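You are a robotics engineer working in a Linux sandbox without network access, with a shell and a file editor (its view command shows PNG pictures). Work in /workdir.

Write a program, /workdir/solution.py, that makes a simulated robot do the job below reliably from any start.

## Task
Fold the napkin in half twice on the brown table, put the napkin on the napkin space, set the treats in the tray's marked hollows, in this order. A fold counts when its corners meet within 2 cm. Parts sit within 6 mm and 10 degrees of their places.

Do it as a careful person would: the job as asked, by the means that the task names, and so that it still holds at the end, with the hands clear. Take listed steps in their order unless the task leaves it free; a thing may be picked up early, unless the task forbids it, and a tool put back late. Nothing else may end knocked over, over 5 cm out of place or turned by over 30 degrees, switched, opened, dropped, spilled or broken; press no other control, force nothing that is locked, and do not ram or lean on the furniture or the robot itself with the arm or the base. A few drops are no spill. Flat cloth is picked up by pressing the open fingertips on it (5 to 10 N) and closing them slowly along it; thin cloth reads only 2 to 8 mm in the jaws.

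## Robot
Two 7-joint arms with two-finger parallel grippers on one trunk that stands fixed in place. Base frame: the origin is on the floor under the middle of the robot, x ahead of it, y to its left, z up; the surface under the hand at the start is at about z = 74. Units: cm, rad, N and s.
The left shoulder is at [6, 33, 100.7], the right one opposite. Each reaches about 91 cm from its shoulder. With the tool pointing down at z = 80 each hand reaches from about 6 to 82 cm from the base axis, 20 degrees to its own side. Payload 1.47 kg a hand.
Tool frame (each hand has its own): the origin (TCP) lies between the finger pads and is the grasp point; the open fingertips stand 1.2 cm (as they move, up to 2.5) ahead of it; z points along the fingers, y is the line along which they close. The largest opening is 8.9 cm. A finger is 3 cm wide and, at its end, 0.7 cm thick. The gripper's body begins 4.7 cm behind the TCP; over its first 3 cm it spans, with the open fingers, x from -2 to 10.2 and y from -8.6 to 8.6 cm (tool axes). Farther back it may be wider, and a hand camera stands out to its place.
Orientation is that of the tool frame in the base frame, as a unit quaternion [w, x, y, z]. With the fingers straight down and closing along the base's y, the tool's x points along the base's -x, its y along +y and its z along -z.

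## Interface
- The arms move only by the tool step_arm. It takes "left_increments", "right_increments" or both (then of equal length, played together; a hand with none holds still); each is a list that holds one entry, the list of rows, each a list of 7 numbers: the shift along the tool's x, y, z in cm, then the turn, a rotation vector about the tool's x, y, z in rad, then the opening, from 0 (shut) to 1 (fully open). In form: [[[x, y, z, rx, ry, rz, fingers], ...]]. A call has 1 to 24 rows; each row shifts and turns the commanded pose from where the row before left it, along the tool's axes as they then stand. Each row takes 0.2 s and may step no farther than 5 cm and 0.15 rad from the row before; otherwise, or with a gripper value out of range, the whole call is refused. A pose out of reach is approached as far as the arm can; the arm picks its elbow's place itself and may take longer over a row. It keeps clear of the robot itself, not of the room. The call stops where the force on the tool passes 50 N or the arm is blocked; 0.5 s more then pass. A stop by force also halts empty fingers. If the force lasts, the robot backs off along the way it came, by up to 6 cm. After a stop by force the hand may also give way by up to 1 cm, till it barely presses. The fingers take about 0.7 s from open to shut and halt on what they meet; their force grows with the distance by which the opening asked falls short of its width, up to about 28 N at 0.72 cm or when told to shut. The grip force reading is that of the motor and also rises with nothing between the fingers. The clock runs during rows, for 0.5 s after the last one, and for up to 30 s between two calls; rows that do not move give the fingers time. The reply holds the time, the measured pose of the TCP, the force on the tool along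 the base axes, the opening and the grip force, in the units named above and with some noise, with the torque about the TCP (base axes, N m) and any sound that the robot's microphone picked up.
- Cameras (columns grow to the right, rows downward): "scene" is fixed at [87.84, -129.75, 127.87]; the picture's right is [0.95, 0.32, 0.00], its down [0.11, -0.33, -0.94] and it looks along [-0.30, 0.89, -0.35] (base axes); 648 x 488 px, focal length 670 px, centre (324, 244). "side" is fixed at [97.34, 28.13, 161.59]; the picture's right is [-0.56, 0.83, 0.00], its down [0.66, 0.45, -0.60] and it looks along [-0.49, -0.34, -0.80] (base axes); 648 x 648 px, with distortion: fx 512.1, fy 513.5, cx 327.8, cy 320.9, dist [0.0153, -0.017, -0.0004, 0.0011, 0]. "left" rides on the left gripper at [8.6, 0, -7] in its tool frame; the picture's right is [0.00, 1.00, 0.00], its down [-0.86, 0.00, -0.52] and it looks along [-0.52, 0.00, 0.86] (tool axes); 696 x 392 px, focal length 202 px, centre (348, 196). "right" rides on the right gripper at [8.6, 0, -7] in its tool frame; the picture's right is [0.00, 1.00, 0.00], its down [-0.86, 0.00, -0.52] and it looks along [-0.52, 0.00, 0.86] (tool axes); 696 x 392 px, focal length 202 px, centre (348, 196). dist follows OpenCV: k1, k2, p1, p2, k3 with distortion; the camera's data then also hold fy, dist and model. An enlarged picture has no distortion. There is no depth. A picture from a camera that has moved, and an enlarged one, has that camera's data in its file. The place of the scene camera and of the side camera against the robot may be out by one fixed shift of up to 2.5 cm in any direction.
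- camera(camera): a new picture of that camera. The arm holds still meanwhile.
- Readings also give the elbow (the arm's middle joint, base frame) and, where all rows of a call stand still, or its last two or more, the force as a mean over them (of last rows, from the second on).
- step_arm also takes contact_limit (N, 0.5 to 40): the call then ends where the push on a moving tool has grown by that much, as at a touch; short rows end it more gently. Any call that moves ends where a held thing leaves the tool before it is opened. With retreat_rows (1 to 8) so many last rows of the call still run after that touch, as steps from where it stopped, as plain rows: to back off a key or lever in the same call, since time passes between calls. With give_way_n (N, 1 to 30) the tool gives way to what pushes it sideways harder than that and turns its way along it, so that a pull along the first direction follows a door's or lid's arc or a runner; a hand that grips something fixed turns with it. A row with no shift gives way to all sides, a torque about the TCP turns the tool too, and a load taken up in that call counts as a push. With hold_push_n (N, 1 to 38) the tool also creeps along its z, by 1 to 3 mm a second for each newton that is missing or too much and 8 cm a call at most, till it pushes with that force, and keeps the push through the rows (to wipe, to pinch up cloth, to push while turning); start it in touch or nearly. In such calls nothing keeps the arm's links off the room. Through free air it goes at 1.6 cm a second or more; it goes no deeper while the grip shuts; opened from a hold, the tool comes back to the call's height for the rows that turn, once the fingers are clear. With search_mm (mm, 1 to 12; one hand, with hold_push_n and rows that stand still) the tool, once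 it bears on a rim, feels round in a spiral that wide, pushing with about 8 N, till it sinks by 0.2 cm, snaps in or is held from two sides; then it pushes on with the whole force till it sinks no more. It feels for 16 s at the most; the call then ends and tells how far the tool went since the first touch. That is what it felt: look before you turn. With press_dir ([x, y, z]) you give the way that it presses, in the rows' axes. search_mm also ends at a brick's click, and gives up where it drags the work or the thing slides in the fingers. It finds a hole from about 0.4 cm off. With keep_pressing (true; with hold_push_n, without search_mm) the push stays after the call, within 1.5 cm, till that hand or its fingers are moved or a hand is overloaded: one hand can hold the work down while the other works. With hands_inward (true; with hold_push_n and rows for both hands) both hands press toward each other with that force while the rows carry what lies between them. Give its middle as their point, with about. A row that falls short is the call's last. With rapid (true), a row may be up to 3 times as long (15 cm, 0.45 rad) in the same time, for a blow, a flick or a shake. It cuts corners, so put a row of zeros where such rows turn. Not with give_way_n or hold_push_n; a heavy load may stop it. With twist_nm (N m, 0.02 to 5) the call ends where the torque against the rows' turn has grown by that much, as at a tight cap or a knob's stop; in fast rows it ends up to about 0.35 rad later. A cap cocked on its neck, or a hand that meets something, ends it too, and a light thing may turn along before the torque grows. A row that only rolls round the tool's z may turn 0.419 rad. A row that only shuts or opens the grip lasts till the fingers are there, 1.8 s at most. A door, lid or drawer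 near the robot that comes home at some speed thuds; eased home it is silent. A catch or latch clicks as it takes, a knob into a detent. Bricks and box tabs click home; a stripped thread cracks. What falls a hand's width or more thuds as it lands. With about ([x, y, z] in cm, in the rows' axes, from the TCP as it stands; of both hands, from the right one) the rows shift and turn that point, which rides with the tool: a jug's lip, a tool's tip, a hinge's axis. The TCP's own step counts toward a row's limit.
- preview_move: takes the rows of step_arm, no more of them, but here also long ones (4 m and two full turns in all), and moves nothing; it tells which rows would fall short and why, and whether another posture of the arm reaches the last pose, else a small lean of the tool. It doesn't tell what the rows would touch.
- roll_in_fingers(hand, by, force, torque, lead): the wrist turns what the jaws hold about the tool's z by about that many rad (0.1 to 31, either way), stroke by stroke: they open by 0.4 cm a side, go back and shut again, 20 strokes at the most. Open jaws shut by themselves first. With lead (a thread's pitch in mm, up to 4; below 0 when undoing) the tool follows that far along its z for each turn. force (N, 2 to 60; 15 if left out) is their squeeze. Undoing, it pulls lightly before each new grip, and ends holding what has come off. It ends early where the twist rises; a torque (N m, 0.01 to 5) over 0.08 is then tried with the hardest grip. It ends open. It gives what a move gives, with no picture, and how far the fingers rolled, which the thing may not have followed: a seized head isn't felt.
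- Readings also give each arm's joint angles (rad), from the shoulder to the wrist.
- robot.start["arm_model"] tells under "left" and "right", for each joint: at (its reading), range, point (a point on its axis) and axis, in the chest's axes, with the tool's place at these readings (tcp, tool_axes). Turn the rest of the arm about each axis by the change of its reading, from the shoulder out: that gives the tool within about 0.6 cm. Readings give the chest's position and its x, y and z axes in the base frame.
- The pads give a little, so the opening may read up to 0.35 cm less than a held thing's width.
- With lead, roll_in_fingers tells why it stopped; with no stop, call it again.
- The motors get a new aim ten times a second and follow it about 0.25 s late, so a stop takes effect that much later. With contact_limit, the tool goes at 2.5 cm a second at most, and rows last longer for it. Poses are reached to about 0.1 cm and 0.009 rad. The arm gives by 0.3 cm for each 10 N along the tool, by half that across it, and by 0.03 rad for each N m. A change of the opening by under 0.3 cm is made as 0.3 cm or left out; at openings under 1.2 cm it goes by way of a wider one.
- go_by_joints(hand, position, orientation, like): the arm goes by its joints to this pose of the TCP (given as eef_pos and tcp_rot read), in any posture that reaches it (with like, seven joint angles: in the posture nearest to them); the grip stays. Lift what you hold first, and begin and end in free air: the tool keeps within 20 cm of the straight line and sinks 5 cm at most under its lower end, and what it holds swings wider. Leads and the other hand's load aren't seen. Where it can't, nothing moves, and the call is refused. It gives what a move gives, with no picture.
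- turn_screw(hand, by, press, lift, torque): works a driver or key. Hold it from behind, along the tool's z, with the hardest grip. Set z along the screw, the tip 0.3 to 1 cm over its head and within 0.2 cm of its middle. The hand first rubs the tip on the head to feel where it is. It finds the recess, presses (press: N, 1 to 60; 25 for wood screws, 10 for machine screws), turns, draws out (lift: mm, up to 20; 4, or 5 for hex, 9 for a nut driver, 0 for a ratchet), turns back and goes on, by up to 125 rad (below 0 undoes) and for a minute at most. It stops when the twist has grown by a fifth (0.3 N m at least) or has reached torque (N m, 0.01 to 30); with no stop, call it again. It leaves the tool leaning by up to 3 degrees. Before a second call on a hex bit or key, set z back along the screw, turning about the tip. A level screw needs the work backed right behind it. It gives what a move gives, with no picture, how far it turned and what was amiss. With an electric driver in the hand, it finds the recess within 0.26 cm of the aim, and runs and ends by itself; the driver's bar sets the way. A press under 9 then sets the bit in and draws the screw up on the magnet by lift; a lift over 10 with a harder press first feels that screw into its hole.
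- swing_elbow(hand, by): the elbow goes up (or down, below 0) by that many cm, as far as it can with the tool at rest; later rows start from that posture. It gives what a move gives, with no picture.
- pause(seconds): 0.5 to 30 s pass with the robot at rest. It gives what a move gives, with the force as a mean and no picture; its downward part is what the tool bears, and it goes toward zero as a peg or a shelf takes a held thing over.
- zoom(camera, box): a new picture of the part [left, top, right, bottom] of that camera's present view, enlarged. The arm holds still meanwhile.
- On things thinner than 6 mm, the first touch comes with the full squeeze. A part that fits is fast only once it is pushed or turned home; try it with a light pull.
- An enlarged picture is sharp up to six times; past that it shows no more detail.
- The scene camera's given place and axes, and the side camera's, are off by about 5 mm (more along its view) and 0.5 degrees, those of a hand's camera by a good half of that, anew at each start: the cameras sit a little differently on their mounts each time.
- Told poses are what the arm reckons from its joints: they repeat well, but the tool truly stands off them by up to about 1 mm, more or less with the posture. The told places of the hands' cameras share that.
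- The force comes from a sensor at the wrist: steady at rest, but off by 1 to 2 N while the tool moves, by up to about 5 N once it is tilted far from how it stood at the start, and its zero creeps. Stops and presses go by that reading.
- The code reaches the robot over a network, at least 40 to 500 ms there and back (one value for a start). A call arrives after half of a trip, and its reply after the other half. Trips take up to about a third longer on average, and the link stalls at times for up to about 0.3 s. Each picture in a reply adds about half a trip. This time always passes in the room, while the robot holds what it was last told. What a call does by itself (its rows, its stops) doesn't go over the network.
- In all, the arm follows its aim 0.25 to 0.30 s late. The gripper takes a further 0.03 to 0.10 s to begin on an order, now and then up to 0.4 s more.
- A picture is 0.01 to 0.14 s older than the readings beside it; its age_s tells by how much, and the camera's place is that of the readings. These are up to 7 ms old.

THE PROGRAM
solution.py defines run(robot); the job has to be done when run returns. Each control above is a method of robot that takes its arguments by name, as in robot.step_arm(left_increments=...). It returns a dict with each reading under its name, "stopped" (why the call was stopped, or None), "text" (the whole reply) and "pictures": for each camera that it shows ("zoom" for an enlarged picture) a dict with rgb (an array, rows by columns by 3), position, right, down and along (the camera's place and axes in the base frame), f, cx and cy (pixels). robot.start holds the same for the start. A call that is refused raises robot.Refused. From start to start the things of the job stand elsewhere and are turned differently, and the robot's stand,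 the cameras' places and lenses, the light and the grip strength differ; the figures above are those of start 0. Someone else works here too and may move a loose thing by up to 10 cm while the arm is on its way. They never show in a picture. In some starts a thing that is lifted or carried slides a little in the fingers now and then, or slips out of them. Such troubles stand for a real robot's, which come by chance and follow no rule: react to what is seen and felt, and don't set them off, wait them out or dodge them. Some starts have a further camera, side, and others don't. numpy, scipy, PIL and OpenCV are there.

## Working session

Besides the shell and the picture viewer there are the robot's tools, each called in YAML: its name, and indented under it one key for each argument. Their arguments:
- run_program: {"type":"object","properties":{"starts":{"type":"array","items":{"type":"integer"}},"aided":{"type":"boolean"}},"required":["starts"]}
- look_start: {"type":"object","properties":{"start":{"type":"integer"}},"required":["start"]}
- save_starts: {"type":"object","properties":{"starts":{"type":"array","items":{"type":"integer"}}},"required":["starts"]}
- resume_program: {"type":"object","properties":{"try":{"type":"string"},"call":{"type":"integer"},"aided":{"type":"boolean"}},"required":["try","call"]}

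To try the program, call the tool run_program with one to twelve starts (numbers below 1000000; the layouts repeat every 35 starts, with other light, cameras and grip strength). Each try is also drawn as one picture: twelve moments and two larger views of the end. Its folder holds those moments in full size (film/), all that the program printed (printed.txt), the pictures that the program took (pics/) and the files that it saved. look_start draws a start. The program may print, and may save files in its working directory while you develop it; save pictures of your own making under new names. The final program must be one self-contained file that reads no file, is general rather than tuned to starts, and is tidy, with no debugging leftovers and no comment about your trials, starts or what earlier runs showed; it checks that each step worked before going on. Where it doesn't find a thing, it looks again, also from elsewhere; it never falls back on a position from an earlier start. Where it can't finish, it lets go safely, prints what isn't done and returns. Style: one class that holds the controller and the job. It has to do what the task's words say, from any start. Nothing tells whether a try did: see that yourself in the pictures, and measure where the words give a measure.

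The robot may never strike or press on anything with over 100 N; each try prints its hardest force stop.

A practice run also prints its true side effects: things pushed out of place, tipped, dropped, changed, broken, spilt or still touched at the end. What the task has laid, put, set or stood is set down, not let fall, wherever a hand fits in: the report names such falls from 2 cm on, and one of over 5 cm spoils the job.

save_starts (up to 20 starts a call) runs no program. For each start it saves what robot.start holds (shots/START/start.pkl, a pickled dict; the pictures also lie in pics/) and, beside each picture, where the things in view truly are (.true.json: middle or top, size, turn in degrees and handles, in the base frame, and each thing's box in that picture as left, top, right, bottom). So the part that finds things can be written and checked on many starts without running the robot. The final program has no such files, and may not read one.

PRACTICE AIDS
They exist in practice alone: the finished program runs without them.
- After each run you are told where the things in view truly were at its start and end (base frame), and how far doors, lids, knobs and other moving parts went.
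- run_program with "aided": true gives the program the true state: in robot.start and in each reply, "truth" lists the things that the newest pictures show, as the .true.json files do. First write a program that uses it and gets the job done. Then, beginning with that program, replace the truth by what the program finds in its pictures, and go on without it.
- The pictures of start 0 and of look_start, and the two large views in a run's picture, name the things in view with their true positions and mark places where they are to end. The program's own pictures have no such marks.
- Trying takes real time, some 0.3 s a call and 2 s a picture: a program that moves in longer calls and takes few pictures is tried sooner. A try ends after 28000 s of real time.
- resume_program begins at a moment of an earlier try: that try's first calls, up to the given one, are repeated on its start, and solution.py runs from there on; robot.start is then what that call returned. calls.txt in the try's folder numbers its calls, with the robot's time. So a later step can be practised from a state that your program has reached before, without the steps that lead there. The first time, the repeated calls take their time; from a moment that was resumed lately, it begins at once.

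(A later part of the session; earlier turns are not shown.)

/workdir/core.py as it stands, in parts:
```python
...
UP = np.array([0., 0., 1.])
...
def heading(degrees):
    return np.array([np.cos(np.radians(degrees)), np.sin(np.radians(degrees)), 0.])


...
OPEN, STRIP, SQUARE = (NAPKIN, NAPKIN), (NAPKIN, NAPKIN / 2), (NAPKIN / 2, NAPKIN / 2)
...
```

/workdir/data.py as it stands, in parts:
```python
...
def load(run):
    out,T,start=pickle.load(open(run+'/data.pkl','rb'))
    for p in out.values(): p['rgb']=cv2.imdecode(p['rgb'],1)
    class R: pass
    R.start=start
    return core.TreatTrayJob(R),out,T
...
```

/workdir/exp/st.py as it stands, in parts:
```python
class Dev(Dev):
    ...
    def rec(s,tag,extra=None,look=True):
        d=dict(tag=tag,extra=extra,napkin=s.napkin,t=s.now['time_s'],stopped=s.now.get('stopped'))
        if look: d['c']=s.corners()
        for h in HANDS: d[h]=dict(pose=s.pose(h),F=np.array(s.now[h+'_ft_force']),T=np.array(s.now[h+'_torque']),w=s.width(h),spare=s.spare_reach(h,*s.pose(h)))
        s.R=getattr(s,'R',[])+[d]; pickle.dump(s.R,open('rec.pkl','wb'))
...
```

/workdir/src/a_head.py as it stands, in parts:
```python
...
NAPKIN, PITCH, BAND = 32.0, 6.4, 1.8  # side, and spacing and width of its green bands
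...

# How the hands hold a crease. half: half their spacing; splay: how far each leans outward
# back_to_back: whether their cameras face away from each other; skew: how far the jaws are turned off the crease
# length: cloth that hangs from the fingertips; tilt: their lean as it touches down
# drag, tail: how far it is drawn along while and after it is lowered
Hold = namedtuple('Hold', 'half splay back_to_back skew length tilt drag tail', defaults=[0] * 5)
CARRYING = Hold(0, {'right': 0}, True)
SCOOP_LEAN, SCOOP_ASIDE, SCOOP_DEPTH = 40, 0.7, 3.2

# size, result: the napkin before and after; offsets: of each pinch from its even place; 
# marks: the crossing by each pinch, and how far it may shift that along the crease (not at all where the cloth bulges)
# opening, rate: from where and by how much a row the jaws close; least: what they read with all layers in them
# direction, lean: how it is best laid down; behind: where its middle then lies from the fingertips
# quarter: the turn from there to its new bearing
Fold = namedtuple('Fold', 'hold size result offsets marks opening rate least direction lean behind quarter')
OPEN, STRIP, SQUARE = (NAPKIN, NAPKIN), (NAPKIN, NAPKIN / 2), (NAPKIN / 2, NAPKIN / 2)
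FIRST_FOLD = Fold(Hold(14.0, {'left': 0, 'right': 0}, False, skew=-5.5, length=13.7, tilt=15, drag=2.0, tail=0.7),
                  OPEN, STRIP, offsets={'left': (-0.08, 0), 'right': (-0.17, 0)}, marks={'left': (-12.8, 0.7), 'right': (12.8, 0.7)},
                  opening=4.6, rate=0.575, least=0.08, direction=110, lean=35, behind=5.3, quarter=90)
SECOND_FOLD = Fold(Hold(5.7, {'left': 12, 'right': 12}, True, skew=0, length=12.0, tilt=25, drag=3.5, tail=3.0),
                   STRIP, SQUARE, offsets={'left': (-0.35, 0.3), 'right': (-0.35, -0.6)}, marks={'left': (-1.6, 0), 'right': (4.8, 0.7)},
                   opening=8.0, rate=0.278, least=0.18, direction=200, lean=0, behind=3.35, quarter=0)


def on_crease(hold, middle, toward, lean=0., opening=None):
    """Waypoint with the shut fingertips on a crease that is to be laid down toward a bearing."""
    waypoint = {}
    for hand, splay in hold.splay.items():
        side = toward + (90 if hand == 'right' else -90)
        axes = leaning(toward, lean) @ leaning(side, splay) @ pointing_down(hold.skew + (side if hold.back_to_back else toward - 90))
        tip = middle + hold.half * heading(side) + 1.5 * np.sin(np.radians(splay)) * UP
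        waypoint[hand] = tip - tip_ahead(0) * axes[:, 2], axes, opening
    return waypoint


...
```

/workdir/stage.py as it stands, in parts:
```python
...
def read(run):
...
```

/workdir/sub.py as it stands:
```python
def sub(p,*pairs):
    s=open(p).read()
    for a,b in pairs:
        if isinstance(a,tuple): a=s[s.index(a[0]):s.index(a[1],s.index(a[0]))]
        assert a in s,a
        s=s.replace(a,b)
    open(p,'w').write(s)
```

```bash
cd /workdir && cat exp/devbase.py; for r in runs/05[6-9]_* runs/060_*; do if grep -m1 "pinch" $r/log.txt | grep -Eq "0\.0[0-7]|, 0\.0\)| 0\.0\]"; then echo == $r; head -c 1500 $r/log.txt | cut -c1-200; fi; done
```

```text
import pickle,time,traceback,os,re
np.set_printoptions(precision=2,suppress=True,linewidth=200,legacy='1.25')
def fmt(x):
    if isinstance(x,(float,np.floating)): return '%.2f'%x
    if isinstance(x,(tuple,list)): return '('+' '.join(map(fmt,x))+')'
    return str(x).replace('\n',' | ')
TN=dict(milk='small milk bottle',pie='mince pie',orange='small orange',apple='small apple',carrot='carrot',tray='wooden treat tray',napkin='napkin')
class Dev(TreatTrayJob):
    def __init__(s,robot):
        super().__init__(robot); s.T={}; s.t0=time.time(); s.sheet=[]; s.start_no=int(re.search(r'start(\d+)',os.getcwd()).group(1)); s.eat(robot.start); s.n=0
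    def eat(s,r):
        for t in r.get('truth') or []:
            k={v:k for k,v in TN.items()}.get(t['name'])
            if k: s.T[k]=t
    def note(s,*a):
        with open('log.txt','a') as f: print('%d|%.0f'%(s.n,s.now['time_s']),*map(fmt,a),file=f)
    def call(s,c,**k):
        s.n+=1
        try: r=super().call(c,**k)
        except s.robot.Refused as e: s.note('REFUSED',c,str(e)[:200]); raise
        s.eat(r)
        if r.get('stopped') and 'contact_limit' not in k: s.note('STOPPED',c,r['stopped'],r['text'][:200])
        if c=='zoom' and k['camera'] in HANDS:
            with open('cams.txt','a') as f: print(s.n,k['camera'],*s.mount[k['camera']],file=f)
        return r
    def follow(s,w,*a,**k):
        ok=super().follow(w,*a,**k)
        if not ok and not s.now['stopped']: s.note('SHORT',{h:(s.pose(h)[0]-w[-1][h][0]).round(1) for h in w[-1]},s.now['text'][:200])
        return ok
    def snapshot(s,tag,c,rad=24,cam='scene'):
        P=s.robot.start['pictures'][cam]; H,W=P['rgb'].shape[:2]
        v=np.array(c,float)-P['position']; z=v@P['along']; u=P['cx']+P['f']*(v@P['right'])/z; w=P['cy']+P['f']*(v@P['down'])/z
        a=P['f']*rad/z; b=a*.75
        r=s.call('zoom',camera=cam,box=[int(np.clip(u-a,0,W-20)),int(np.clip(w-b,0,H-20)),int(np.clip(u+a,20,W)),int(np.clip(w+b,20,H))])
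        im=cv2.resize(r['pictures']['zoom']['rgb'][...,::-1],(400,300),interpolation=cv2.INTER_AREA)
        cv2.putText(im,tag,(4,16),0,.55,(255,255,0),2); s.sheet.append(im)
        ims=s.sheet+[im*0]*(-len(s.sheet)%4)
        cv2.imwrite('sheet.png',np.vstack([np.hstack(ims[i:i+4]) for i in range(0,len(ims),4)]))
    def report_treats(s):
        out=[]
        if 'tray' not in s.T: return ''
        for n in WANTED:
            t=s.T[n]; h=placed(TREATS[n].hollow,np.array(s.T['tray']['centre']),s.tray[1])
            out.append('%s %.2f z%.1f t%s'%(n[:3],apart(t['centre'],h),t['centre'][2],t['tilt']))
        return ' '.join(out)
def guarded(f):
    def run(robot):
        j=Dev(robot)
        try: f(j)
        except Exception as e:
            j.note(traceback.format_exc()); print('EXC',repr(e)[:100])
    return run
class Dev(Dev):
    def cloth(s,tag,rad=16,c=None):
        m,a,size=s.napkin; s.snapshot(tag,m if c is None else c,rad)
        t=s.T.get('napkin')
        if not t: return
        c=np.array(t['own_corners']); B=np.c_[heading(a),heading(a+90),UP]; k=(c-m)@B
        if size==STRIP: s.gap=max(np.linalg.norm(c[0]-c[3]),np.linalg.norm(c[1]-c[2]))
        else: s.gap=max(np.linalg.norm(p-q) for p in c for q in c)
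        s.note('CLOTH',tag,'gap',s.gap,'along',k[:,0].round(1),'across',k[:,1].round(1),'z',c[:,2],'top',t['top_z'],'open',t['lies_open'],'ctr',((np.array(t['centre'])-m)@B).round(1),'at',m,a)
        s.gaps=getattr(s,'gaps',[])+['%s %.1f'%(tag,s.gap)]
    def see_napkin(s):
        before=s.napkin
        try: return super().see_napkin()
        finally:
            s.note('expected-off',(s.napkin[0]-before[0])@np.c_[heading(before[1]),heading(before[1]+90)],s.napkin[1]-before[1])
            s.cloth({OPEN:'open',STRIP:'strip',SQUARE:'square' if s.napkin[0][2]<74.5 else 'tray'}[s.napkin[2]],20 if s.napkin[2]!=SQUARE else 13)
    def lead(s,hold,steps):
        super().lead(hold,steps); s.note('led',[s.width(h) for h in hold.splay],'real %.0f'%(time.time()-s.t0))
        if len(steps)==10:
            s.snapshot('hang',steps[-1][0]-7*UP,18); t=s.T.get('napkin'); a=steps[-1][1]
            if t: s.note('HANG',((np.array(t['own_corners'])-steps[-1][0])@np.c_[heading(a),heading(a+90),UP]).T.round(1).tolist())
    def pinch(s,poses,*a):
        super().pinch(poses,*a); s.ws=getattr(s,'ws',[])+[s.width(h) for h in poses]
== runs/056_start1562
0|0 VAR g12l0
4|11 plan 1.62 [ 45.74  30.98 118.37  15.29] 101
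10|34 pinch ((left 0.00) (right 0.16))
15|41 napkin (32.00 32.00) 0.35 [40.32 32.22 74.  ] 186.28
15|41 mark left ([50.73 39.81 74.  ] [ 0.23 -0.51  0.  ])
17|47 pinch ((left 0.20))
22|63 CLOTH strip gap 0.54 along [-15.6  16.   15.9 -16.1] across [8.2 8.1 7.9 7.8] z [74.  74.  74.2 74. ] top 76.10 open 0.46 ctr [0.  0.9 0.3] at [48.14 27.56 74.  ] 212.60
22|63 plan 0.05 [ 42.63  13.33 200.51  -0.1 ] 95
35|104 pinch ((left 0.24) (right 0.20))
36|109 SHORT {'left': array([-0.1, -0.1, -0.3]), 'right': array([-0. , -0.1, -0.6])} time_s: 108.6 | left_eef_pos: [57.24, 24.73, 89.05] | left_tcp_rot: [0.206, 0.574, 0.784, 0.118] | left_ft_force: [
42|119 CLOTH square gap 2.64 along [-7.9 -8.2 -6.1 -8.1] across [7.6 7.6 9.1 7.4] z [74.1 74.  74.  74.1] top 76.50 open 0.20 ctr [-1.   0.7  0.9] at [45.24 13.26 74.  ] 200.51
== runs/059_start1932
0|0 VAR d60
4|9 plan 0.31 [ 49.31  17.35 112.14  34.63] 243
10|32 pinch ((left 0.15) (right 0.00))
15|37 napkin (32.00 32.00) 0.32 [56.   14.58 74.  ] 201.27
15|37 mark right None
17|39 CLOTH open gap 42.63 along [ 15.   14.6 -13.2 -13.9] across [-16.1  15.5  15.7 -16.3] z [74.2 74.  74.1 74. ] top 75.50 open 0.91 ctr [ 0.7 -0.5  0.2] at [56.3 20.9 74. ] 201.27
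17|39 plan 0.31 [ 49.31  17.35 112.14  34.63] 243
25|58 pinch ((left 0.15) (right 0.15))
30|72 CLOTH strip gap 3.14 along [-16.7  14.9  15.8 -16. ] across [ 8.3 10.8  7.9  7.8] z [74.  74.  74.1 74.2] top 76.70 open 0.47 ctr [-0.3  1.8  0.4] at [50.99 14.15 74.  ] 199.86
30|72 plan 0.00 [ 42.  12. 200.   0.] 69
39|108 pinch ((left 0.15) (right 0.21))
44|115 napkin (32.00 16.00) 0.16 [63.56  8.78 74.  ] 199.86
44|115 mark left None
46|117 CLOTH strip gap 1.99 along [-12.4  11.2  12.  -12.2] across [8.7 9.6 7.8 7.8] z [74.  74.  74.1 74.3] top 77.00 open 0.39 ctr [-0.5  0.1  0.5] at [51.95 11.37 74.  ] 204.13
46|117 plan 0.00 [ 42.  12. 200.   0.] 69
56|142 pinch ((left 0.32) (right 0.21))
57|146 SHORT {'left': array([ 0.1,  0. , -0.5]), 'right': array([ 0. , -0.1, -0.6])} time_s: 145.5 | left_eef_pos: [57.97, 23.78, 90.06] | left_tcp_rot: [0.207, 0.579, 0.78, 0.116] | left_ft_force: [0
66|160 CLOTH square gap 2.65 along [-7.8 -5.9 -7.2 -6.5] across [8.8 9.2 7.  8.2] z [74.  74.1 74.  74.2] top 77.40 open 0.19 ctr [-1.   0.7 
== runs/060_start1963
0|0 VAR l38
4|10 plan 0.36 [ 47.77  20.96 109.44  34.07] 129
10|24 pinch ((left 0.00) (right 0.16))
15|29 napkin (32.00 32.00) 0.30 [41.38 35.92 74.  ] 185.02
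15|29 mark left None
17|32 CLOTH open gap 42.79 along [ 14.4  14.8 -14.7 -13.1] across [-15.9  16.   15.4 -16.5] z [74.2 74.  74.1 74. ] top 75.60 open 0.92 ctr [ 0.4 -0.   0.2] at [44.6 30.1 74. ] 185.02
17|32 plan 0.36 [ 47.77  20.96 109.44  34.07] 129
25|46 pinch ((left 0.20) (right 0.16))
30|62 CLOTH strip gap 2.30 along [-15.1  16.7  15.8 -16. ] across [10.   8.7  7.8  7.9] z [74.  74.  74.2 74. ] top 75.90 open 0.48 ctr [0.2 1.6 0.3] at [49.06 17.77 74.  ] 203.27
30|62 plan 0.31 [ 50.77  10.98 201.52  35.95] 176
39|83 pinch ((left 0.20) (right 0.20))
40|88 SHORT {'left': array([ 0.1,  0.1, -0.2]), 'right': array([ 0. , -0.2, -0.6])} time_s: 88.3 | left_eef_pos: [66.43, 23.26, 90.29] | left_tcp_rot: [0.209, 0.567, 0.788, 0.118] | left_ft_force: [0.
49|104 CLOTH square gap 4.79 along [-7.  -8.2 -7.4 -7.2] across [9.7 7.4 5.6 7.7] z [76.4 76.7 74.  76.5] top 77.50 open 0.22 ctr [-1.   0.6  0.9] at [54.63 10.94 74.  ] 201.52
50|104 CLOTH square gap 4.84 along [-7.  -8.2 -7.4 -7.2] across [9.7 7.4 5.6 7.7] z [76.5 76.8 74.  76.5] top 77.40 open 0.22 ctr [-1.   0.6  0.9] at [54.63 10.94 74.  ] 201.52
50|104 transfer ((-1.34 268.00 91.10) (-0.34 268.00 91.10) (44.55 178.00 92.90) (28.67 178.00 92.90) (2.04 358.00 91.10) (1.56 
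```

```bash
cd /workdir && ls runs/060_start1963 runs/060_start1963/pics runs/060_start1963/film | head -60; cat runs/060_start1963/calls.txt | head -14 | cut -c1-250; cat runs/059_start1932/calls.txt | head -14 | cut -c1-250;  cat runs/056_start1562/calls.txt | head -14 | cut -c1-250
```

```text
runs/060_start1963:
calls.txt
cams.txt
film
film.png
log.txt
pics
printed.txt
rec.pkl
sheet.png
solution.py

runs/060_start1963/film:
00_0s.png
01_14s.png
02_20s.png
03_32s.png
04_42s.png
05_58s.png
06_65s.png
07_79s.png
08_94s.png
09_109s.png
10_117s.png
11_128s.png

runs/060_start1963/pics:
000_left.json
000_left.png
000_right.json
000_right.png
000_scene.json
000_scene.png
000_side.json
000_side.png
019_zoom.json
019_zoom.png
022_zoom.json
022_zoom.png
039_zoom.json
039_zoom.png
051_zoom.json
051_zoom.png
055_zoom.json
055_zoom.png
058_zoom.json
058_zoom.png
064_zoom.json
064_zoom.png
065_zoom.json
065_zoom.png
074_zoom.json
074_zoom.png
076_zoom.json
076_zoom.png
079_zoom.json
079_zoom.png
081_zoom.json
081_zoom.png
1 4.0 s go_by_joints
2 5.0 s step_arm
3 8.5 s go_by_joints
4 9.6 s step_arm
5 14.1 s go_by_joints
6 15.3 s step_arm
7 17.4 s go_by_joints
8 18.6 s step_arm
9 20.1 s step_arm
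10 23.9 s step_arm
11 26.0 s step_arm
12 27.2 s step_arm
13 28.1 s go_by_joints
14 29.4 s step_arm
1 3.8 s go_by_joints
2 4.8 s step_arm
3 8.2 s go_by_joints
4 9.2 s step_arm
5 14.9 s go_by_joints
6 16.1 s step_arm
7 19.1 s go_by_joints
8 21.1 s step_arm
9 22.6 s step_arm
10 31.8 s step_arm
11 33.6 s step_arm
12 34.8 s step_arm
13 35.7 s go_by_joints
14 36.9 s step_arm
1 4.0 s go_by_joints
2 5.4 s step_arm
3 9.4 s go_by_joints
4 10.7 s step_arm
5 15.7 s go_by_joints
6 17.2 s step_arm
7 20.4 s go_by_joints
8 22.7 s step_arm
9 24.6 s step_arm
10 34.2 s step_arm
11 36.6 s step_arm
12 38.1 s step_arm
13 39.2 s go_by_joints
14 40.8 s step_arm
```

View /workdir/runs/060_start1963/sheet.png

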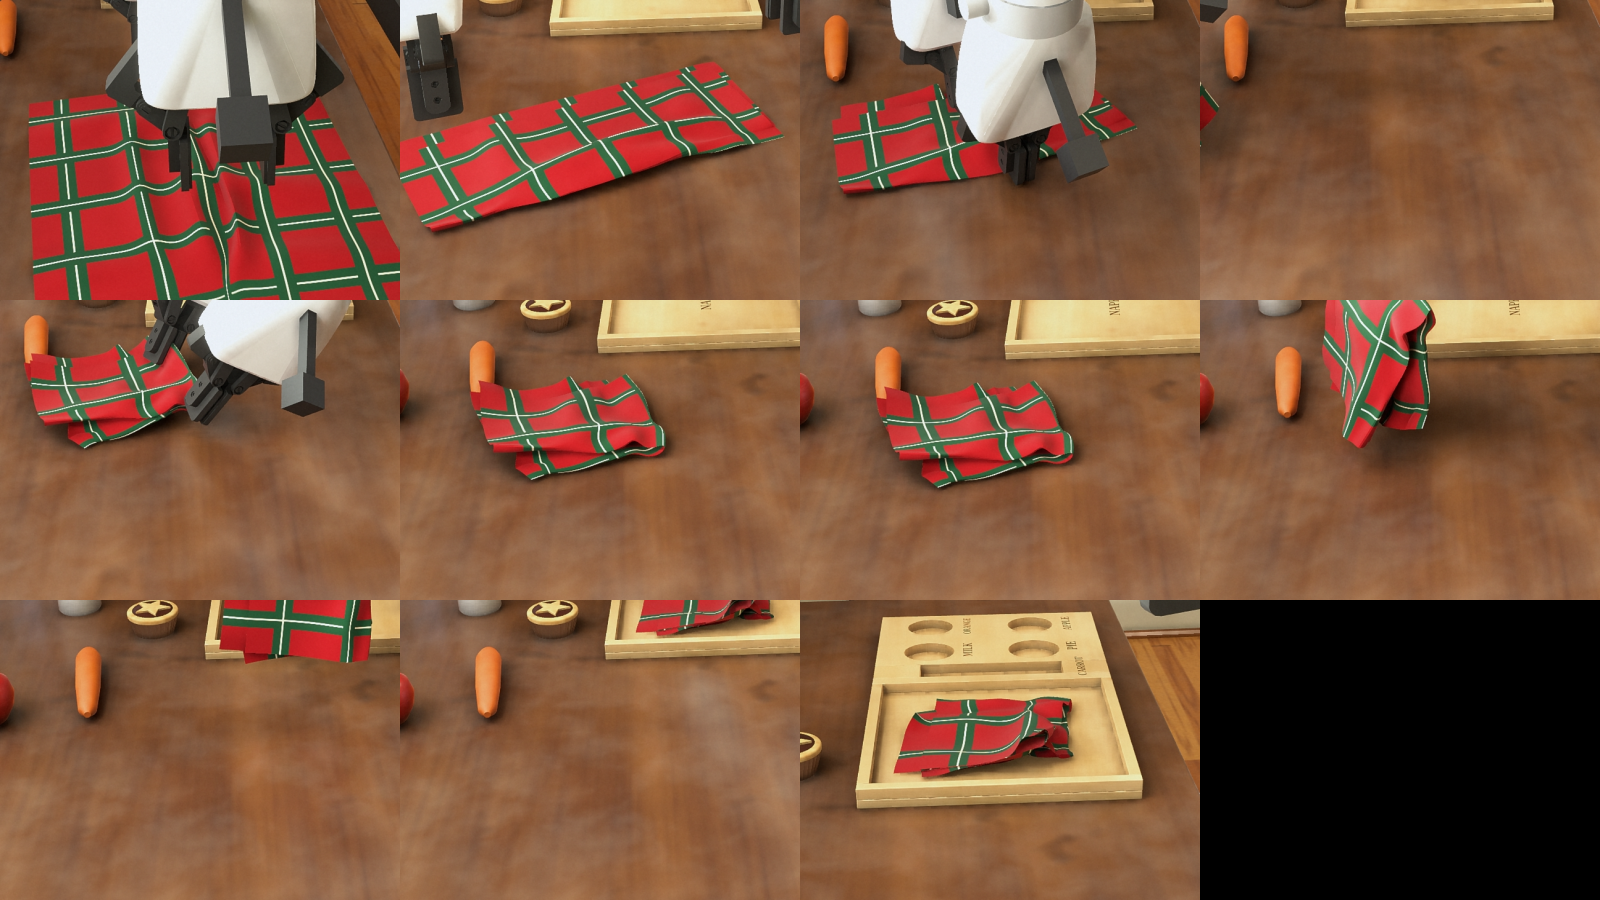

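```bash
cd /workdir && cat > sc.py <<'E'
import sys,glob,re,numpy as np
rows=[]
for p in sys.argv[1:]:
  for r in sorted(glob.glob(f'runs/{p}_*')):
    try: t=open(r+'/log.txt').read()
    except: continue
    g={}
    for k in 'square','tray':
        m=re.findall(r'CLOTH %s gap ([\d.]+) along \[(.*?)\] across \[(.*?)\] z \[(.*?)\] top ([\d.]+).* (\S+)\n'%k,t)
        if m:
            m=m[-1] if k=='square' else m[0]; g[k]=(float(m[0]),np.array(m[1].split(),float),np.array(m[2].split(),float),np.array(m[3].split(),float),float(m[4]),float(m[5]))
    s=re.findall(r' scoop ([\d.]+)',t)
    if len(g)==2 and s:
        a,b=g['square'],g['tray']; d=np.r_[b[1]-b[1].mean()-a[1]+a[1].mean(),b[2]-b[2].mean()-a[2]+a[2].mean()]
        ul=lambda x:(x[0]+x[3]-x[1]-x[2])/2
        rows.append((float(s[-1]),a[0],b[0],np.sqrt((d**2).mean()),ul(a[1]),ul(b[1]),b[3].max()-b[3].min(),b[4]-74.8,b[5],int(p),int(r.split('start')[1])%35))
R=np.array(sorted(rows)); np.set_printoptions(precision=2,suppress=True,linewidth=200)
print('scoop sq tray rms ul0 ul1 dz top dir run lay')
for lo,hi in (0,.205),(.205,.235),(.235,.265),(.265,.3),(.3,1):
    k=(R[:,0]>=lo)&(R[:,0]<hi)
    if k.any(): print(lo,k.sum(),R[k,:8].mean(0),'fail',(R[k,2]>2).sum())
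print(R[(R[:,2]>1.85)])
E
python sc.py 044 048 051 058 059 060
```

```text
scoop sq tray rms ul0 ul1 dz top dir run lay
0 26 [ 0.2   1.39  1.7   0.31  0.24 -0.18  0.55  2.55] fail 6
0.205 14 [ 0.22  0.95  1.4   0.31 -0.17 -0.35  0.36  2.24] fail 2
0.235 21 [ 0.24  1.23  1.65  0.32 -0.01 -0.08  0.5   2.37] fail 3
0.265 2 [ 0.28  1.67  1.81  0.21 -0.53 -0.7   1.4   1.9 ] fail 1
0.3 9 [ 0.34  1.2   1.44  0.27 -0.02 -0.09  0.58  2.2 ] fail 3
[[  0.18   0.83   2.75   0.65  -0.75  -2.5    0.8    2.   276.    60.    28.  ]
 [  0.18   1.99   2.28   0.19   0.35   0.55   0.6    2.4  351.    44.    10.  ]
 [  0.19   0.86   1.89   0.42   0.25  -0.7    1.8    2.5   81.    51.    10.  ]
 [  0.19   1.21   1.99   0.44  -0.2   -0.45   0.1    2.2   92.    51.    11.  ]
 [  0.19   1.27   2.93   0.68   0.5   -1.3    1.4    2.1  352.27  48.     1.  ]
 [  0.2    1.1    2.27   0.47  -0.3   -1.4    0.2    2.7  354.    51.     1.  ]
 [  0.2    1.77   2.05   0.25   0.3    0.1    0.5    2.   343.1   48.    10.  ]
 [  0.2    1.92   1.93   0.15   0.5    0.6    0.4    3.5  351.    51.    10.  ]
 [  0.2    4.84   4.01   0.12   0.7    0.6    0.4    4.   268.    60.     3.  ]
 [  0.22   1.43   1.87   0.24   0.6    0.5    0.4    2.5  277.    44.    15.  ]
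 [  0.23   0.71   2.35   0.57  -0.2   -1.65   0.5    3.   272.    59.    22.  ]
 [  0.23   0.92   2.15   0.39  -0.75  -1.75   0.4    2.   272.    58.    22.  ]
 [  0.24   0.71   2.16   0.51  -0.25  -0.2    0.5    2.2  266.    59.     0.  ]
 [  0.24   1.2    1.93   0.34  -0.6   -1.4    0.1    2.8  270.    58.     5.  ]
 [  0.25   2.65   2.1    0.25  -0.6   -0.5    0.6    2.   273.    59.     7.  ]
 [  0.26   2.26   5.09   1.23   0.8    2.3    0.8    2.5  270.    59.     5.  ]
 [  0.28   1.85   2.35   0.27  -0.35  -0.8    1.9    2.2  266.    59.     0.  ]
 [  0.32   1.36   2.44   0.55   0.25  -0.1    1.     2.4  272.    60.    22.  ]
 [  0.36   1.95   2.34   0.27   0.75   0.95   0.1    2.2  276.    59.    28.  ]
 [  0.36   2.02   2.19   0.22   0.1    0.     2.1    2.2  266.    58.     0.  ]]
```

```bash
cd /workdir && cat > rec3.py <<'E'
import sys,glob,pickle,numpy as np
from core import *
np.set_printoptions(precision=1,suppress=True,linewidth=220,floatmode='fixed',sign=' ')
for p in sys.argv[1:]:
  for r in sorted(glob.glob(f'runs/{p}_*')):
    try: R=pickle.load(open(r+'/rec.pkl','rb'))
    except: continue
    if R[-1]['napkin'][0][2]<74.5 or R[-1]['tag']!='seen': continue
    out=[]
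    sq=[d for d in R if d['tag']=='seen' and d['napkin'][2]==SQUARE and d['napkin'][0][2]<74.5][-1]
    for d,a in (sq,sq['napkin'][1]),(R[-2],R[-1]['napkin'][1]),(R[-1],R[-1]['napkin'][1]):
        k=(d['c']-d['c'].mean(0))@np.c_[heading(a),heading(a+90),UP]
        out.append('%s%s %.1f'%(k[:,0],k[:,1],max(np.linalg.norm(p-q) for p in k for q in k)))
    print(r[5:8],r[-4:],'w%.2f'%R[-2]['right']['w'],' '.join(out))
E
python rec3.py 058 059 060
```

```text
058 1820 w0.20 [-0.3 -0.2  0.7 -0.2][ 0.1 -0.4  0.3 -0.0] 1.2 [-0.5 -0.2  0.8 -0.1][ 0.2 -0.8  0.3  0.4] 1.6 [-0.5 -0.2  0.7  0.0][ 0.2 -0.8  0.2  0.4] 1.6
058 1823 w0.23 [-0.6  0.8  0.5 -0.8][-0.1  0.1  0.3 -0.3] 1.6 [-0.4  0.6  0.2 -0.4][ 0.5 -0.6  0.0  0.1] 1.5 [-0.4  0.6  0.2 -0.4][ 0.5 -0.6 -0.0  0.2] 1.5
058 1825 w0.24 [ 0.1 -0.6  0.1  0.4][-0.1 -0.2  0.2  0.1] 1.0 [-0.0 -0.2 -0.0  0.2][-0.4 -0.5  0.8  0.0] 1.6 [ 0.0 -0.5  0.0  0.3][-0.2 -0.6  0.8  0.1] 1.5
058 1827 w0.24 [ 0.0 -0.4  0.0  0.3][ 0.6 -0.6 -0.3  0.3] 1.2 [ 0.1 -0.2 -0.3  0.4][ 0.6 -0.5 -0.5  0.3] 1.2 [ 0.2 -0.3 -0.4  0.5][ 0.7 -0.4 -0.5  0.2] 1.3
058 1842 w0.23 [-0.3  0.4  0.4 -0.4][-0.2  0.3  0.1 -0.2] 0.9 [-0.9  0.9  0.8 -0.8][-0.3  0.6 -0.0 -0.2] 2.0 [-0.9  0.9  0.8 -0.8][-0.3  0.7 -0.1 -0.2] 2.1
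058 1848 w0.23 [-0.3  0.1  0.5 -0.2][ 0.0  0.1  0.2 -0.2] 0.9 [-0.3  0.5  0.0 -0.1][ 0.1  0.2 -0.3  0.0] 0.9 [-0.4  0.4  0.1 -0.2][ 0.1  0.2 -0.2 -0.1] 0.8
058 1855 w0.36 [ 0.3 -0.0 -0.0 -0.2][ 0.0  0.0  0.1 -0.1] 2.0 [ 0.2 -0.0 -0.1 -0.1][ 0.2 -0.1 -0.5  0.3] 1.7 [ 0.2 -0.0  0.0 -0.1][ 0.1  0.0 -0.4  0.2] 2.2
058 1858 w0.26 [-0.0 -0.2 -0.0  0.3][ 0.1 -0.2 -0.2  0.3] 0.9 [-0.0 -0.1 -0.0  0.2][ 0.3 -0.4 -0.2  0.4] 0.9 [-0.1  0.0  0.0  0.1][ 0.2 -0.3 -0.1  0.3] 0.6
058 1860 w0.24 [-0.6  0.1  0.4  0.1][-0.3 -0.0  0.3  0.1] 1.2 [-1.0  0.7  0.9 -0.5][-0.4  0.4  0.3 -0.3] 2.0 [-1.0  0.6  0.8 -0.4][-0.4  0.4  0.3 -0.2] 1.9
058 1862 w0.24 [-0.5  0.1  0.7 -0.3][-0.1 -0.1  0.4 -0.3] 1.3 [-0.6  0.5  0.7 -0.5][-0.0  0.2  0.3 -0.4] 1.6 [-0.6  0.5  0.7 -0.5][-0.0  0.1  0.3 -0.4] 1.5
058 1877 w0.20 [-0.0 -0.3  0.5 -0.1][ 0.4 -0.4 -0.0 -0.0] 0.8 [-0.2  0.1  0.1  0.0][ 0.5 -0.2 -0.3  0.1] 0.9 [-0.2  0.1  0.1  0.1][ 0.4 -0.3 -0.4  0.2] 0.9
058 1883 w0.27 [-0.5  0.1  0.6 -0.1][-0.5  0.4  0.5 -0.4] 1.5 [-0.5  0.1  0.3  0.1][-0.3  0.0  0.4 -0.1] 1.1 [-0.6  0.1  0.5  0.0][-0.4  0.2  0.3 -0.1] 1.3
059 1890 w2.19 [-0.2  0.1  0.2 -0.0][ 0.2 -0.4 -0.0  0.2] 0.7 [-0.2 -0.0  0.2 -0.0][ 0.9 -0.6 -1.1  0.8] 2.2 [-0.2 -0.1  0.2  0.1][ 0.9 -0.6 -1.2  0.9] 2.2
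059 1893 w2.21 [-0.3  0.2  0.3 -0.3][-0.2  0.4  0.3 -0.5] 1.0 [-0.4  0.5  0.3 -0.4][-0.1  0.3  0.2 -0.5] 1.3 [-0.4  0.5  0.2 -0.3][-0.2  0.4  0.2 -0.4] 1.1
059 1895 w2.28 [-0.2  0.3  0.4 -0.5][-0.1 -0.1  0.4 -0.2] 1.1 [-0.2  0.3  0.3 -0.4][ 0.5 -0.4 -0.7  0.5] 1.4 [-0.2  0.3  0.1 -0.3][ 0.5 -0.4 -0.7  0.7] 1.5
059 1897 w2.24 [-0.1 -0.2  0.5 -0.1][ 0.3 -0.2  0.0 -0.2] 0.7 [-0.4  0.0  0.7 -0.4][ 0.1  0.1  0.3 -0.5] 1.6 [-0.4  0.1  0.7 -0.4][ 0.1  0.2  0.3 -0.6] 1.5
059 1912 w2.20 [-0.1 -0.7  0.4  0.5][ 0.0 -0.4 -0.0  0.4] 1.5 [-0.3 -0.4  0.4  0.3][ 0.2 -0.9  0.5  0.3] 1.7 [-0.3 -0.4  0.5  0.3][ 0.2 -1.0  0.4  0.4] 1.6
059 1918 w2.21 [-0.2  0.0  0.3 -0.2][ 0.4 -0.7  0.1  0.2] 1.2 [-0.3  0.1  0.2 -0.0][ 0.6 -0.9 -0.2  0.5] 1.5 [-0.3  0.0  0.2  0.1][ 0.6 -1.0 -0.2  0.5] 1.6
059 1925 w2.24 [-0.3 -0.7  1.1 -0.1][-0.1 -0.4  0.3  0.3] 1.8 [-0.5 -0.2  1.0 -0.3][-0.1 -0.2 -0.1  0.5] 2.4 [-0.5 -0.2  1.0 -0.3][-0.0 -0.2 -0.3  0.5] 1.9
059 1928 w2.20 [ 0.1 -0.3  0.1  0.2][-0.2  0.2  0.4 -0.4] 0.9 [-0.1 -0.4  0.3  0.3][ 0.1 -0.6  0.5 -0.0] 1.2 [-0.1 -0.4  0.2  0.2][ 0.1 -0.5  0.4  0.0] 1.1
059 1930 w2.21 [ 0.1 -0.9  0.1  0.7][ 0.4 -0.9 -0.2  0.7] 2.3 [ 0.8 -0.1 -2.3  1.4][ 1.2 -0.6 -2.0  1.4] 5.1 [ 0.8  0.0 -2.3  1.4][ 1.2 -0.5 -2.0  1.4] 5.1
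059 1932 w2.24 [-1.0  1.0 -0.4  0.4][ 0.5  0.9 -1.3 -0.1] 2.6 [-1.3  0.7 -0.1  0.7][ 0.4  0.7 -1.2  0.1] 2.1 [-1.3  0.6 -0.2  0.8][ 0.4  0.7 -1.2  0.1] 2.2
059 1947 w2.24 [-0.4  0.1  0.1  0.2][-0.0 -0.4  0.2  0.3] 0.7 [-1.1  1.2  0.4 -0.5][-0.3 -0.1  0.3  0.1] 2.4 [-1.2  1.1  0.5 -0.4][-0.3 -0.0  0.3  0.0] 2.3
059 1953 w2.28 [-0.2 -0.7 -0.1  0.9][ 0.2 -0.6 -0.1  0.5] 2.0 [-0.1 -0.7 -0.3  1.1][ 0.5 -0.6 -0.7  0.8] 2.3 [-0.1 -0.8 -0.3  1.2][ 0.4 -0.5 -0.8  0.9] 2.5
060 1960 w0.28 [-0.2 -0.2  0.4  0.0][ 0.4 -1.0  0.2  0.3] 1.4 [-0.2 -0.0  0.3 -0.1][ 0.4 -0.7  0.2  0.2] 1.1 [-0.3  0.0  0.4 -0.1][ 0.3 -0.7  0.3  0.1] 1.0
060 1963 w0.20 [ 0.5 -0.8  0.0  0.2][ 2.1 -0.2 -2.0  0.1] 4.8 [ 0.3 -0.8  0.4  0.1][ 2.1 -0.2 -1.7 -0.2] 3.8 [ 0.4 -0.9  0.3  0.1][ 2.2 -0.3 -1.8 -0.0] 4.0
060 1965 w0.20 [-0.3  0.2  0.1 -0.1][-0.0 -0.4  0.1  0.3] 0.8 [-0.2  0.4  0.3 -0.5][ 0.5 -0.5 -0.2  0.1] 1.2 [-0.2  0.4  0.3 -0.4][ 0.5 -0.5 -0.2  0.2] 1.2
060 1967 w0.31 [-0.4 -0.0  0.1  0.3][ 0.1 -0.1 -0.1  0.1] 0.7 [-0.5  0.1 -0.0  0.4][-0.0 -0.1 -0.0  0.1] 1.1 [-0.5  0.1 -0.0  0.4][ 0.1 -0.1 -0.3  0.3] 1.2
060 1982 w0.37 [-0.1 -0.2  0.4 -0.1][ 0.2 -0.4  0.2  0.1] 0.9 [-0.2  0.2  0.1 -0.2][-0.0 -0.1  0.2 -0.0] 0.5 [-0.2  0.3  0.2 -0.2][-0.0 -0.1  0.3 -0.1] 0.6
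060 1988 w0.18 [-0.4  0.4  0.3 -0.3][-0.0 -0.1 -0.0  0.2] 0.8 [-1.4  1.3  1.4 -1.3][ 0.0 -0.5  0.4  0.1] 3.0 [-1.3  1.1  1.3 -1.2][ 0.1 -0.5  0.2  0.2] 2.7
060 1995 w0.23 [-0.2 -0.0  0.2  0.0][ 0.2 -0.2 -0.2  0.2] 0.5 [-0.6  0.2  0.6 -0.3][ 0.0 -0.4  0.4  0.0] 1.2 [-0.6  0.2  0.7 -0.3][ 0.0 -0.4  0.4  0.0] 1.3
060 1998 w0.31 [-0.1 -0.3  0.1  0.2][ 0.3 -0.4 -0.0  0.2] 0.9 [-0.2 -0.2  0.3  0.1][ 0.3 -0.3  0.2 -0.1] 0.9 [-0.2 -0.3  0.2  0.3][ 0.2 -0.4  0.2 -0.1] 0.8
060 2000 w0.20 [-0.4  0.0  0.4 -0.0][ 0.2 -0.3  0.2 -0.1] 0.9 [-0.3  0.2  0.6 -0.3][ 0.2 -0.2  0.3 -0.3] 1.0 [-0.4  0.2  0.6 -0.4][ 0.2 -0.2  0.2 -0.3] 1.1
060 2002 w0.33 [-0.1  0.0  0.3 -0.2][ 0.2  0.0 -0.1 -0.1] 0.5 [-0.2  0.1  0.3 -0.1][ 0.2  0.0 -0.3  0.0] 0.7 [-0.2  0.0  0.2 -0.0][ 0.3 -0.0 -0.5  0.2] 0.9
060 2017 w0.29 [-0.3 -0.3  0.0  0.6][ 0.2 -0.5 -0.2  0.5] 1.4 [-0.7  0.7 -0.4  0.4][ 0.5 -1.2 -0.5  1.1] 2.5 [-0.6  0.6 -0.5  0.5][ 0.6 -1.3 -0.4  1.1] 2.4
060 2023 w0.24 [-0.4  0.3  0.3 -0.1][ 0.2  0.0 -0.2  0.1] 0.8 [-0.5  0.6  0.3 -0.4][ 0.4  0.1 -0.2 -0.2] 1.1 [-0.5  0.6  0.4 -0.4][ 0.3  0.1 -0.2 -0.1] 1.1
```

```bash
cd /workdir && grep -n "def pat" -A14 runs/059_start1890/solution.py; grep -h "CLOTH" runs/059_start1890/log.txt runs/059_start1925/log.txt | cut -c1-170
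```

```text
1443:def pat(j):
1444-    m,a,_=j.napkin; c=at(placed(NAPKIN_SPACE,*j.tray),TRAY_FLOOR)
1445-    axes=pointing_down(a+45-90); p=placed((-5.8,5.8),c,a)+tip_ahead(0)*UP
1446-    j.travel('right',p+5*UP,axes,0); j.move('right',p+.8*UP,step=1.5)
1447-    j.call('step_arm',right_increments=[[[0]*7]*6],hold_push_n=8); j.note('pat z',j.pose('right')[0][2]-2.5-TRAY_FLOOR)
1448-    j.move('right',p+8*UP); j.see_napkin()
1449-@guarded
1450-def run(j):
1451-    global SCOOP_ASIDE,SCOOP_DEPTH
1452-    name,SCOOP_ASIDE,SCOOP_DEPTH=[('d46',.7,4.6),('d60',.7,6.0)][j.start_no//35%2]
1453-    trial(j,name,-.55,0,length=12,opening=8.0,ferry=True); pat(j); print(j.gaps[-1])
15|46 CLOTH strip gap 0.22 along [-16.1  15.7  15.9 -16.1] across [7.8 8.  7.9 7.8] z [74.  74.  74.  74.1] top 75.10 open 0.50 ctr [-0.2  0.6  0.2] at [52.03 11.59 74.  
34|91 CLOTH square gap 0.71 along [-8.5 -8.2 -8.1 -8.3] across [8.1 7.4 7.8 8. ] z [74.  74.1 74.  74.1] top 76.60 open 0.22 ctr [-1.   0.7  0.6] at [44.54 12.97 74.  ] 2
35|91 CLOTH square gap 0.71 along [-8.5 -8.2 -8.1 -8.3] across [8.1 7.4 7.8 8. ] z [74.  74.1 74.  74.1] top 76.60 open 0.22 ctr [-1.   0.7  0.6] at [44.54 12.97 74.  ] 2
48|118 CLOTH tray gap 2.16 along [-8.8 -8.6 -8.4 -8.6] across [7.8 6.3 5.7 7.6] z [74.8 75.3 75.2 75. ] top 77.00 open 0.22 ctr [-1.   0.7  0.5] at [ 46.38 -23.25  75.  ]
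55|130 CLOTH tray gap 2.22 along [-8.7 -8.6 -8.3 -8.4] across [8.  6.5 5.9 7.9] z [74.8 75.  74.8 74.9] top 76.80 open 0.22 ctr [-1.   0.7  0.4] at [ 46.38 -23.15  75.  ]
15|49 CLOTH strip gap 0.47 along [-15.8  15.6  15.8 -16. ] across [7.5 8.1 7.8 7.9] z [74.9 74.4 74.5 75.1] top 75.60 open 0.49 ctr [-0.1  0.6  0.3] at [52.11 11.69 74.  
34|88 CLOTH square gap 1.85 along [-8.4 -8.8 -7.1 -8.3] across [7.6 7.3 8.  7.9] z [74.1 74.  74.1 74.1] top 77.10 open 0.22 ctr [-1.   0.6  0.7] at [44.74 13.17 74.  ] 2
35|88 CLOTH square gap 1.85 along [-8.4 -8.8 -7.1 -8.2] across [7.6 7.3 8.  8. ] z [74.1 74.  74.1 74.1] top 77.10 open 0.22 ctr [-1.   0.6  0.7] at [44.74 13.17 74.  ] 2
48|114 CLOTH tray gap 2.35 along [-8.8 -8.5 -7.3 -8.6] across [6.7 6.6 6.7 7.3] z [76.4 74.9 74.8 76.7] top 77.00 open 0.20 ctr [-1.   0.7  0.4] at [ 45.98 -23.45  75.  ]
56|125 CLOTH tray gap 1.92 along [-8.9 -8.6 -7.3 -8.6] across [7.  6.8 6.7 7.5] z [75.2 74.9 74.8 76. ] top 77.00 open 0.21 ctr [-1.   0.7  0.4] at [ 46.08 -23.45  75.  ]
```

```bash
cd /workdir && python - <<'E'
from sub import sub
sub('src/a_head.py',
 (('# How the hands hold a crease.','def on_crease('),'''# How the hands hold a crease.
#   half: half their spacing; splay: how far each leans outward; skew: how far the jaws are turned off the crease
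#   back_to_back: whether their cameras face away from each other
#   length: cloth that hangs from the fingertips; tilt: their lean as it touches down
#   drag, tail: how far it is drawn along while and after it is lowered
Hold = namedtuple('Hold', 'half splay back_to_back skew length tilt drag tail', defaults=[0] * 5)
CARRYING = Hold(0, {'right': 0}, True)
SCOOP_LEAN, SCOOP_ASIDE, SCOOP_DEPTH = 40, 0.7, 3.2

# How a fold is made.
#   size, result: the napkin before and after; offsets: of each pinch from its even place
#   marks: the crossing by each pinch, and how far that may shift the pinch along the crease
#   opening, rate: from where and by how much a row the jaws close; least: what they read with all layers in them
#   direction, lean: how it is best laid down; behind: where its middle then lies from the fingertips
#   quarter: the turn from there to its new bearing
Fold = namedtuple('Fold', 'hold size result offsets marks opening rate least direction lean behind quarter')
OPEN, STRIP, SQUARE = (NAPKIN, NAPKIN), (NAPKIN, NAPKIN / 2), (NAPKIN / 2, NAPKIN / 2)
FIRST_FOLD = Fold(Hold(14.0, {'left': 0, 'right': 0}, False, skew=-5.5, length=13.7, tilt=15, drag=2.0, tail=0.7),
                  OPEN, STRIP, offsets={'left': (-0.08, 0), 'right': (-0.17, 0)},
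                  marks={'left': (-12.8, 0.7), 'right': (12.8, 0.7)},
                  opening=4.6, rate=0.575, least=0.08, direction=110, lean=35, behind=5.3, quarter=90)
SECOND_FOLD = Fold(Hold(5.7, {'left': 12, 'right': 12}, True, skew=0, length=12.0, tilt=25, drag=3.5, tail=3.0),
                   STRIP, SQUARE, offsets={'left': (-0.2, 0.3), 'right': (-0.2, -0.6)},
                   marks={'left': (-1.6, 0), 'right': (4.8, 0.7)},
                   opening=8.0, rate=0.278, least=0.18, direction=200, lean=26, behind=3.35, quarter=0)


def on_crease('''))
E
cat sub.py; grep -n "def on_crease" -B3 -A3 src/a_head.py
```

```text
def sub(p,*pairs):
    s=open(p).read()
    for a,b in pairs:
        if isinstance(a,tuple): a=s[s.index(a[0]):s.index(a[1],s.index(a[0]))]
        assert a in s,a
        s=s.replace(a,b)
    open(p,'w').write(s)
179-                   opening=8.0, rate=0.278, least=0.18, direction=200, lean=26, behind=3.35, quarter=0)
180-
181-
182:def on_crease(def on_crease(hold, middle, toward, lean=0., opening=None):
183-    """Waypoint with the shut fingertips on a crease that is to be laid down toward a bearing."""
184-    waypoint = {}
185-    for hand, splay in hold.splay.items():
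```

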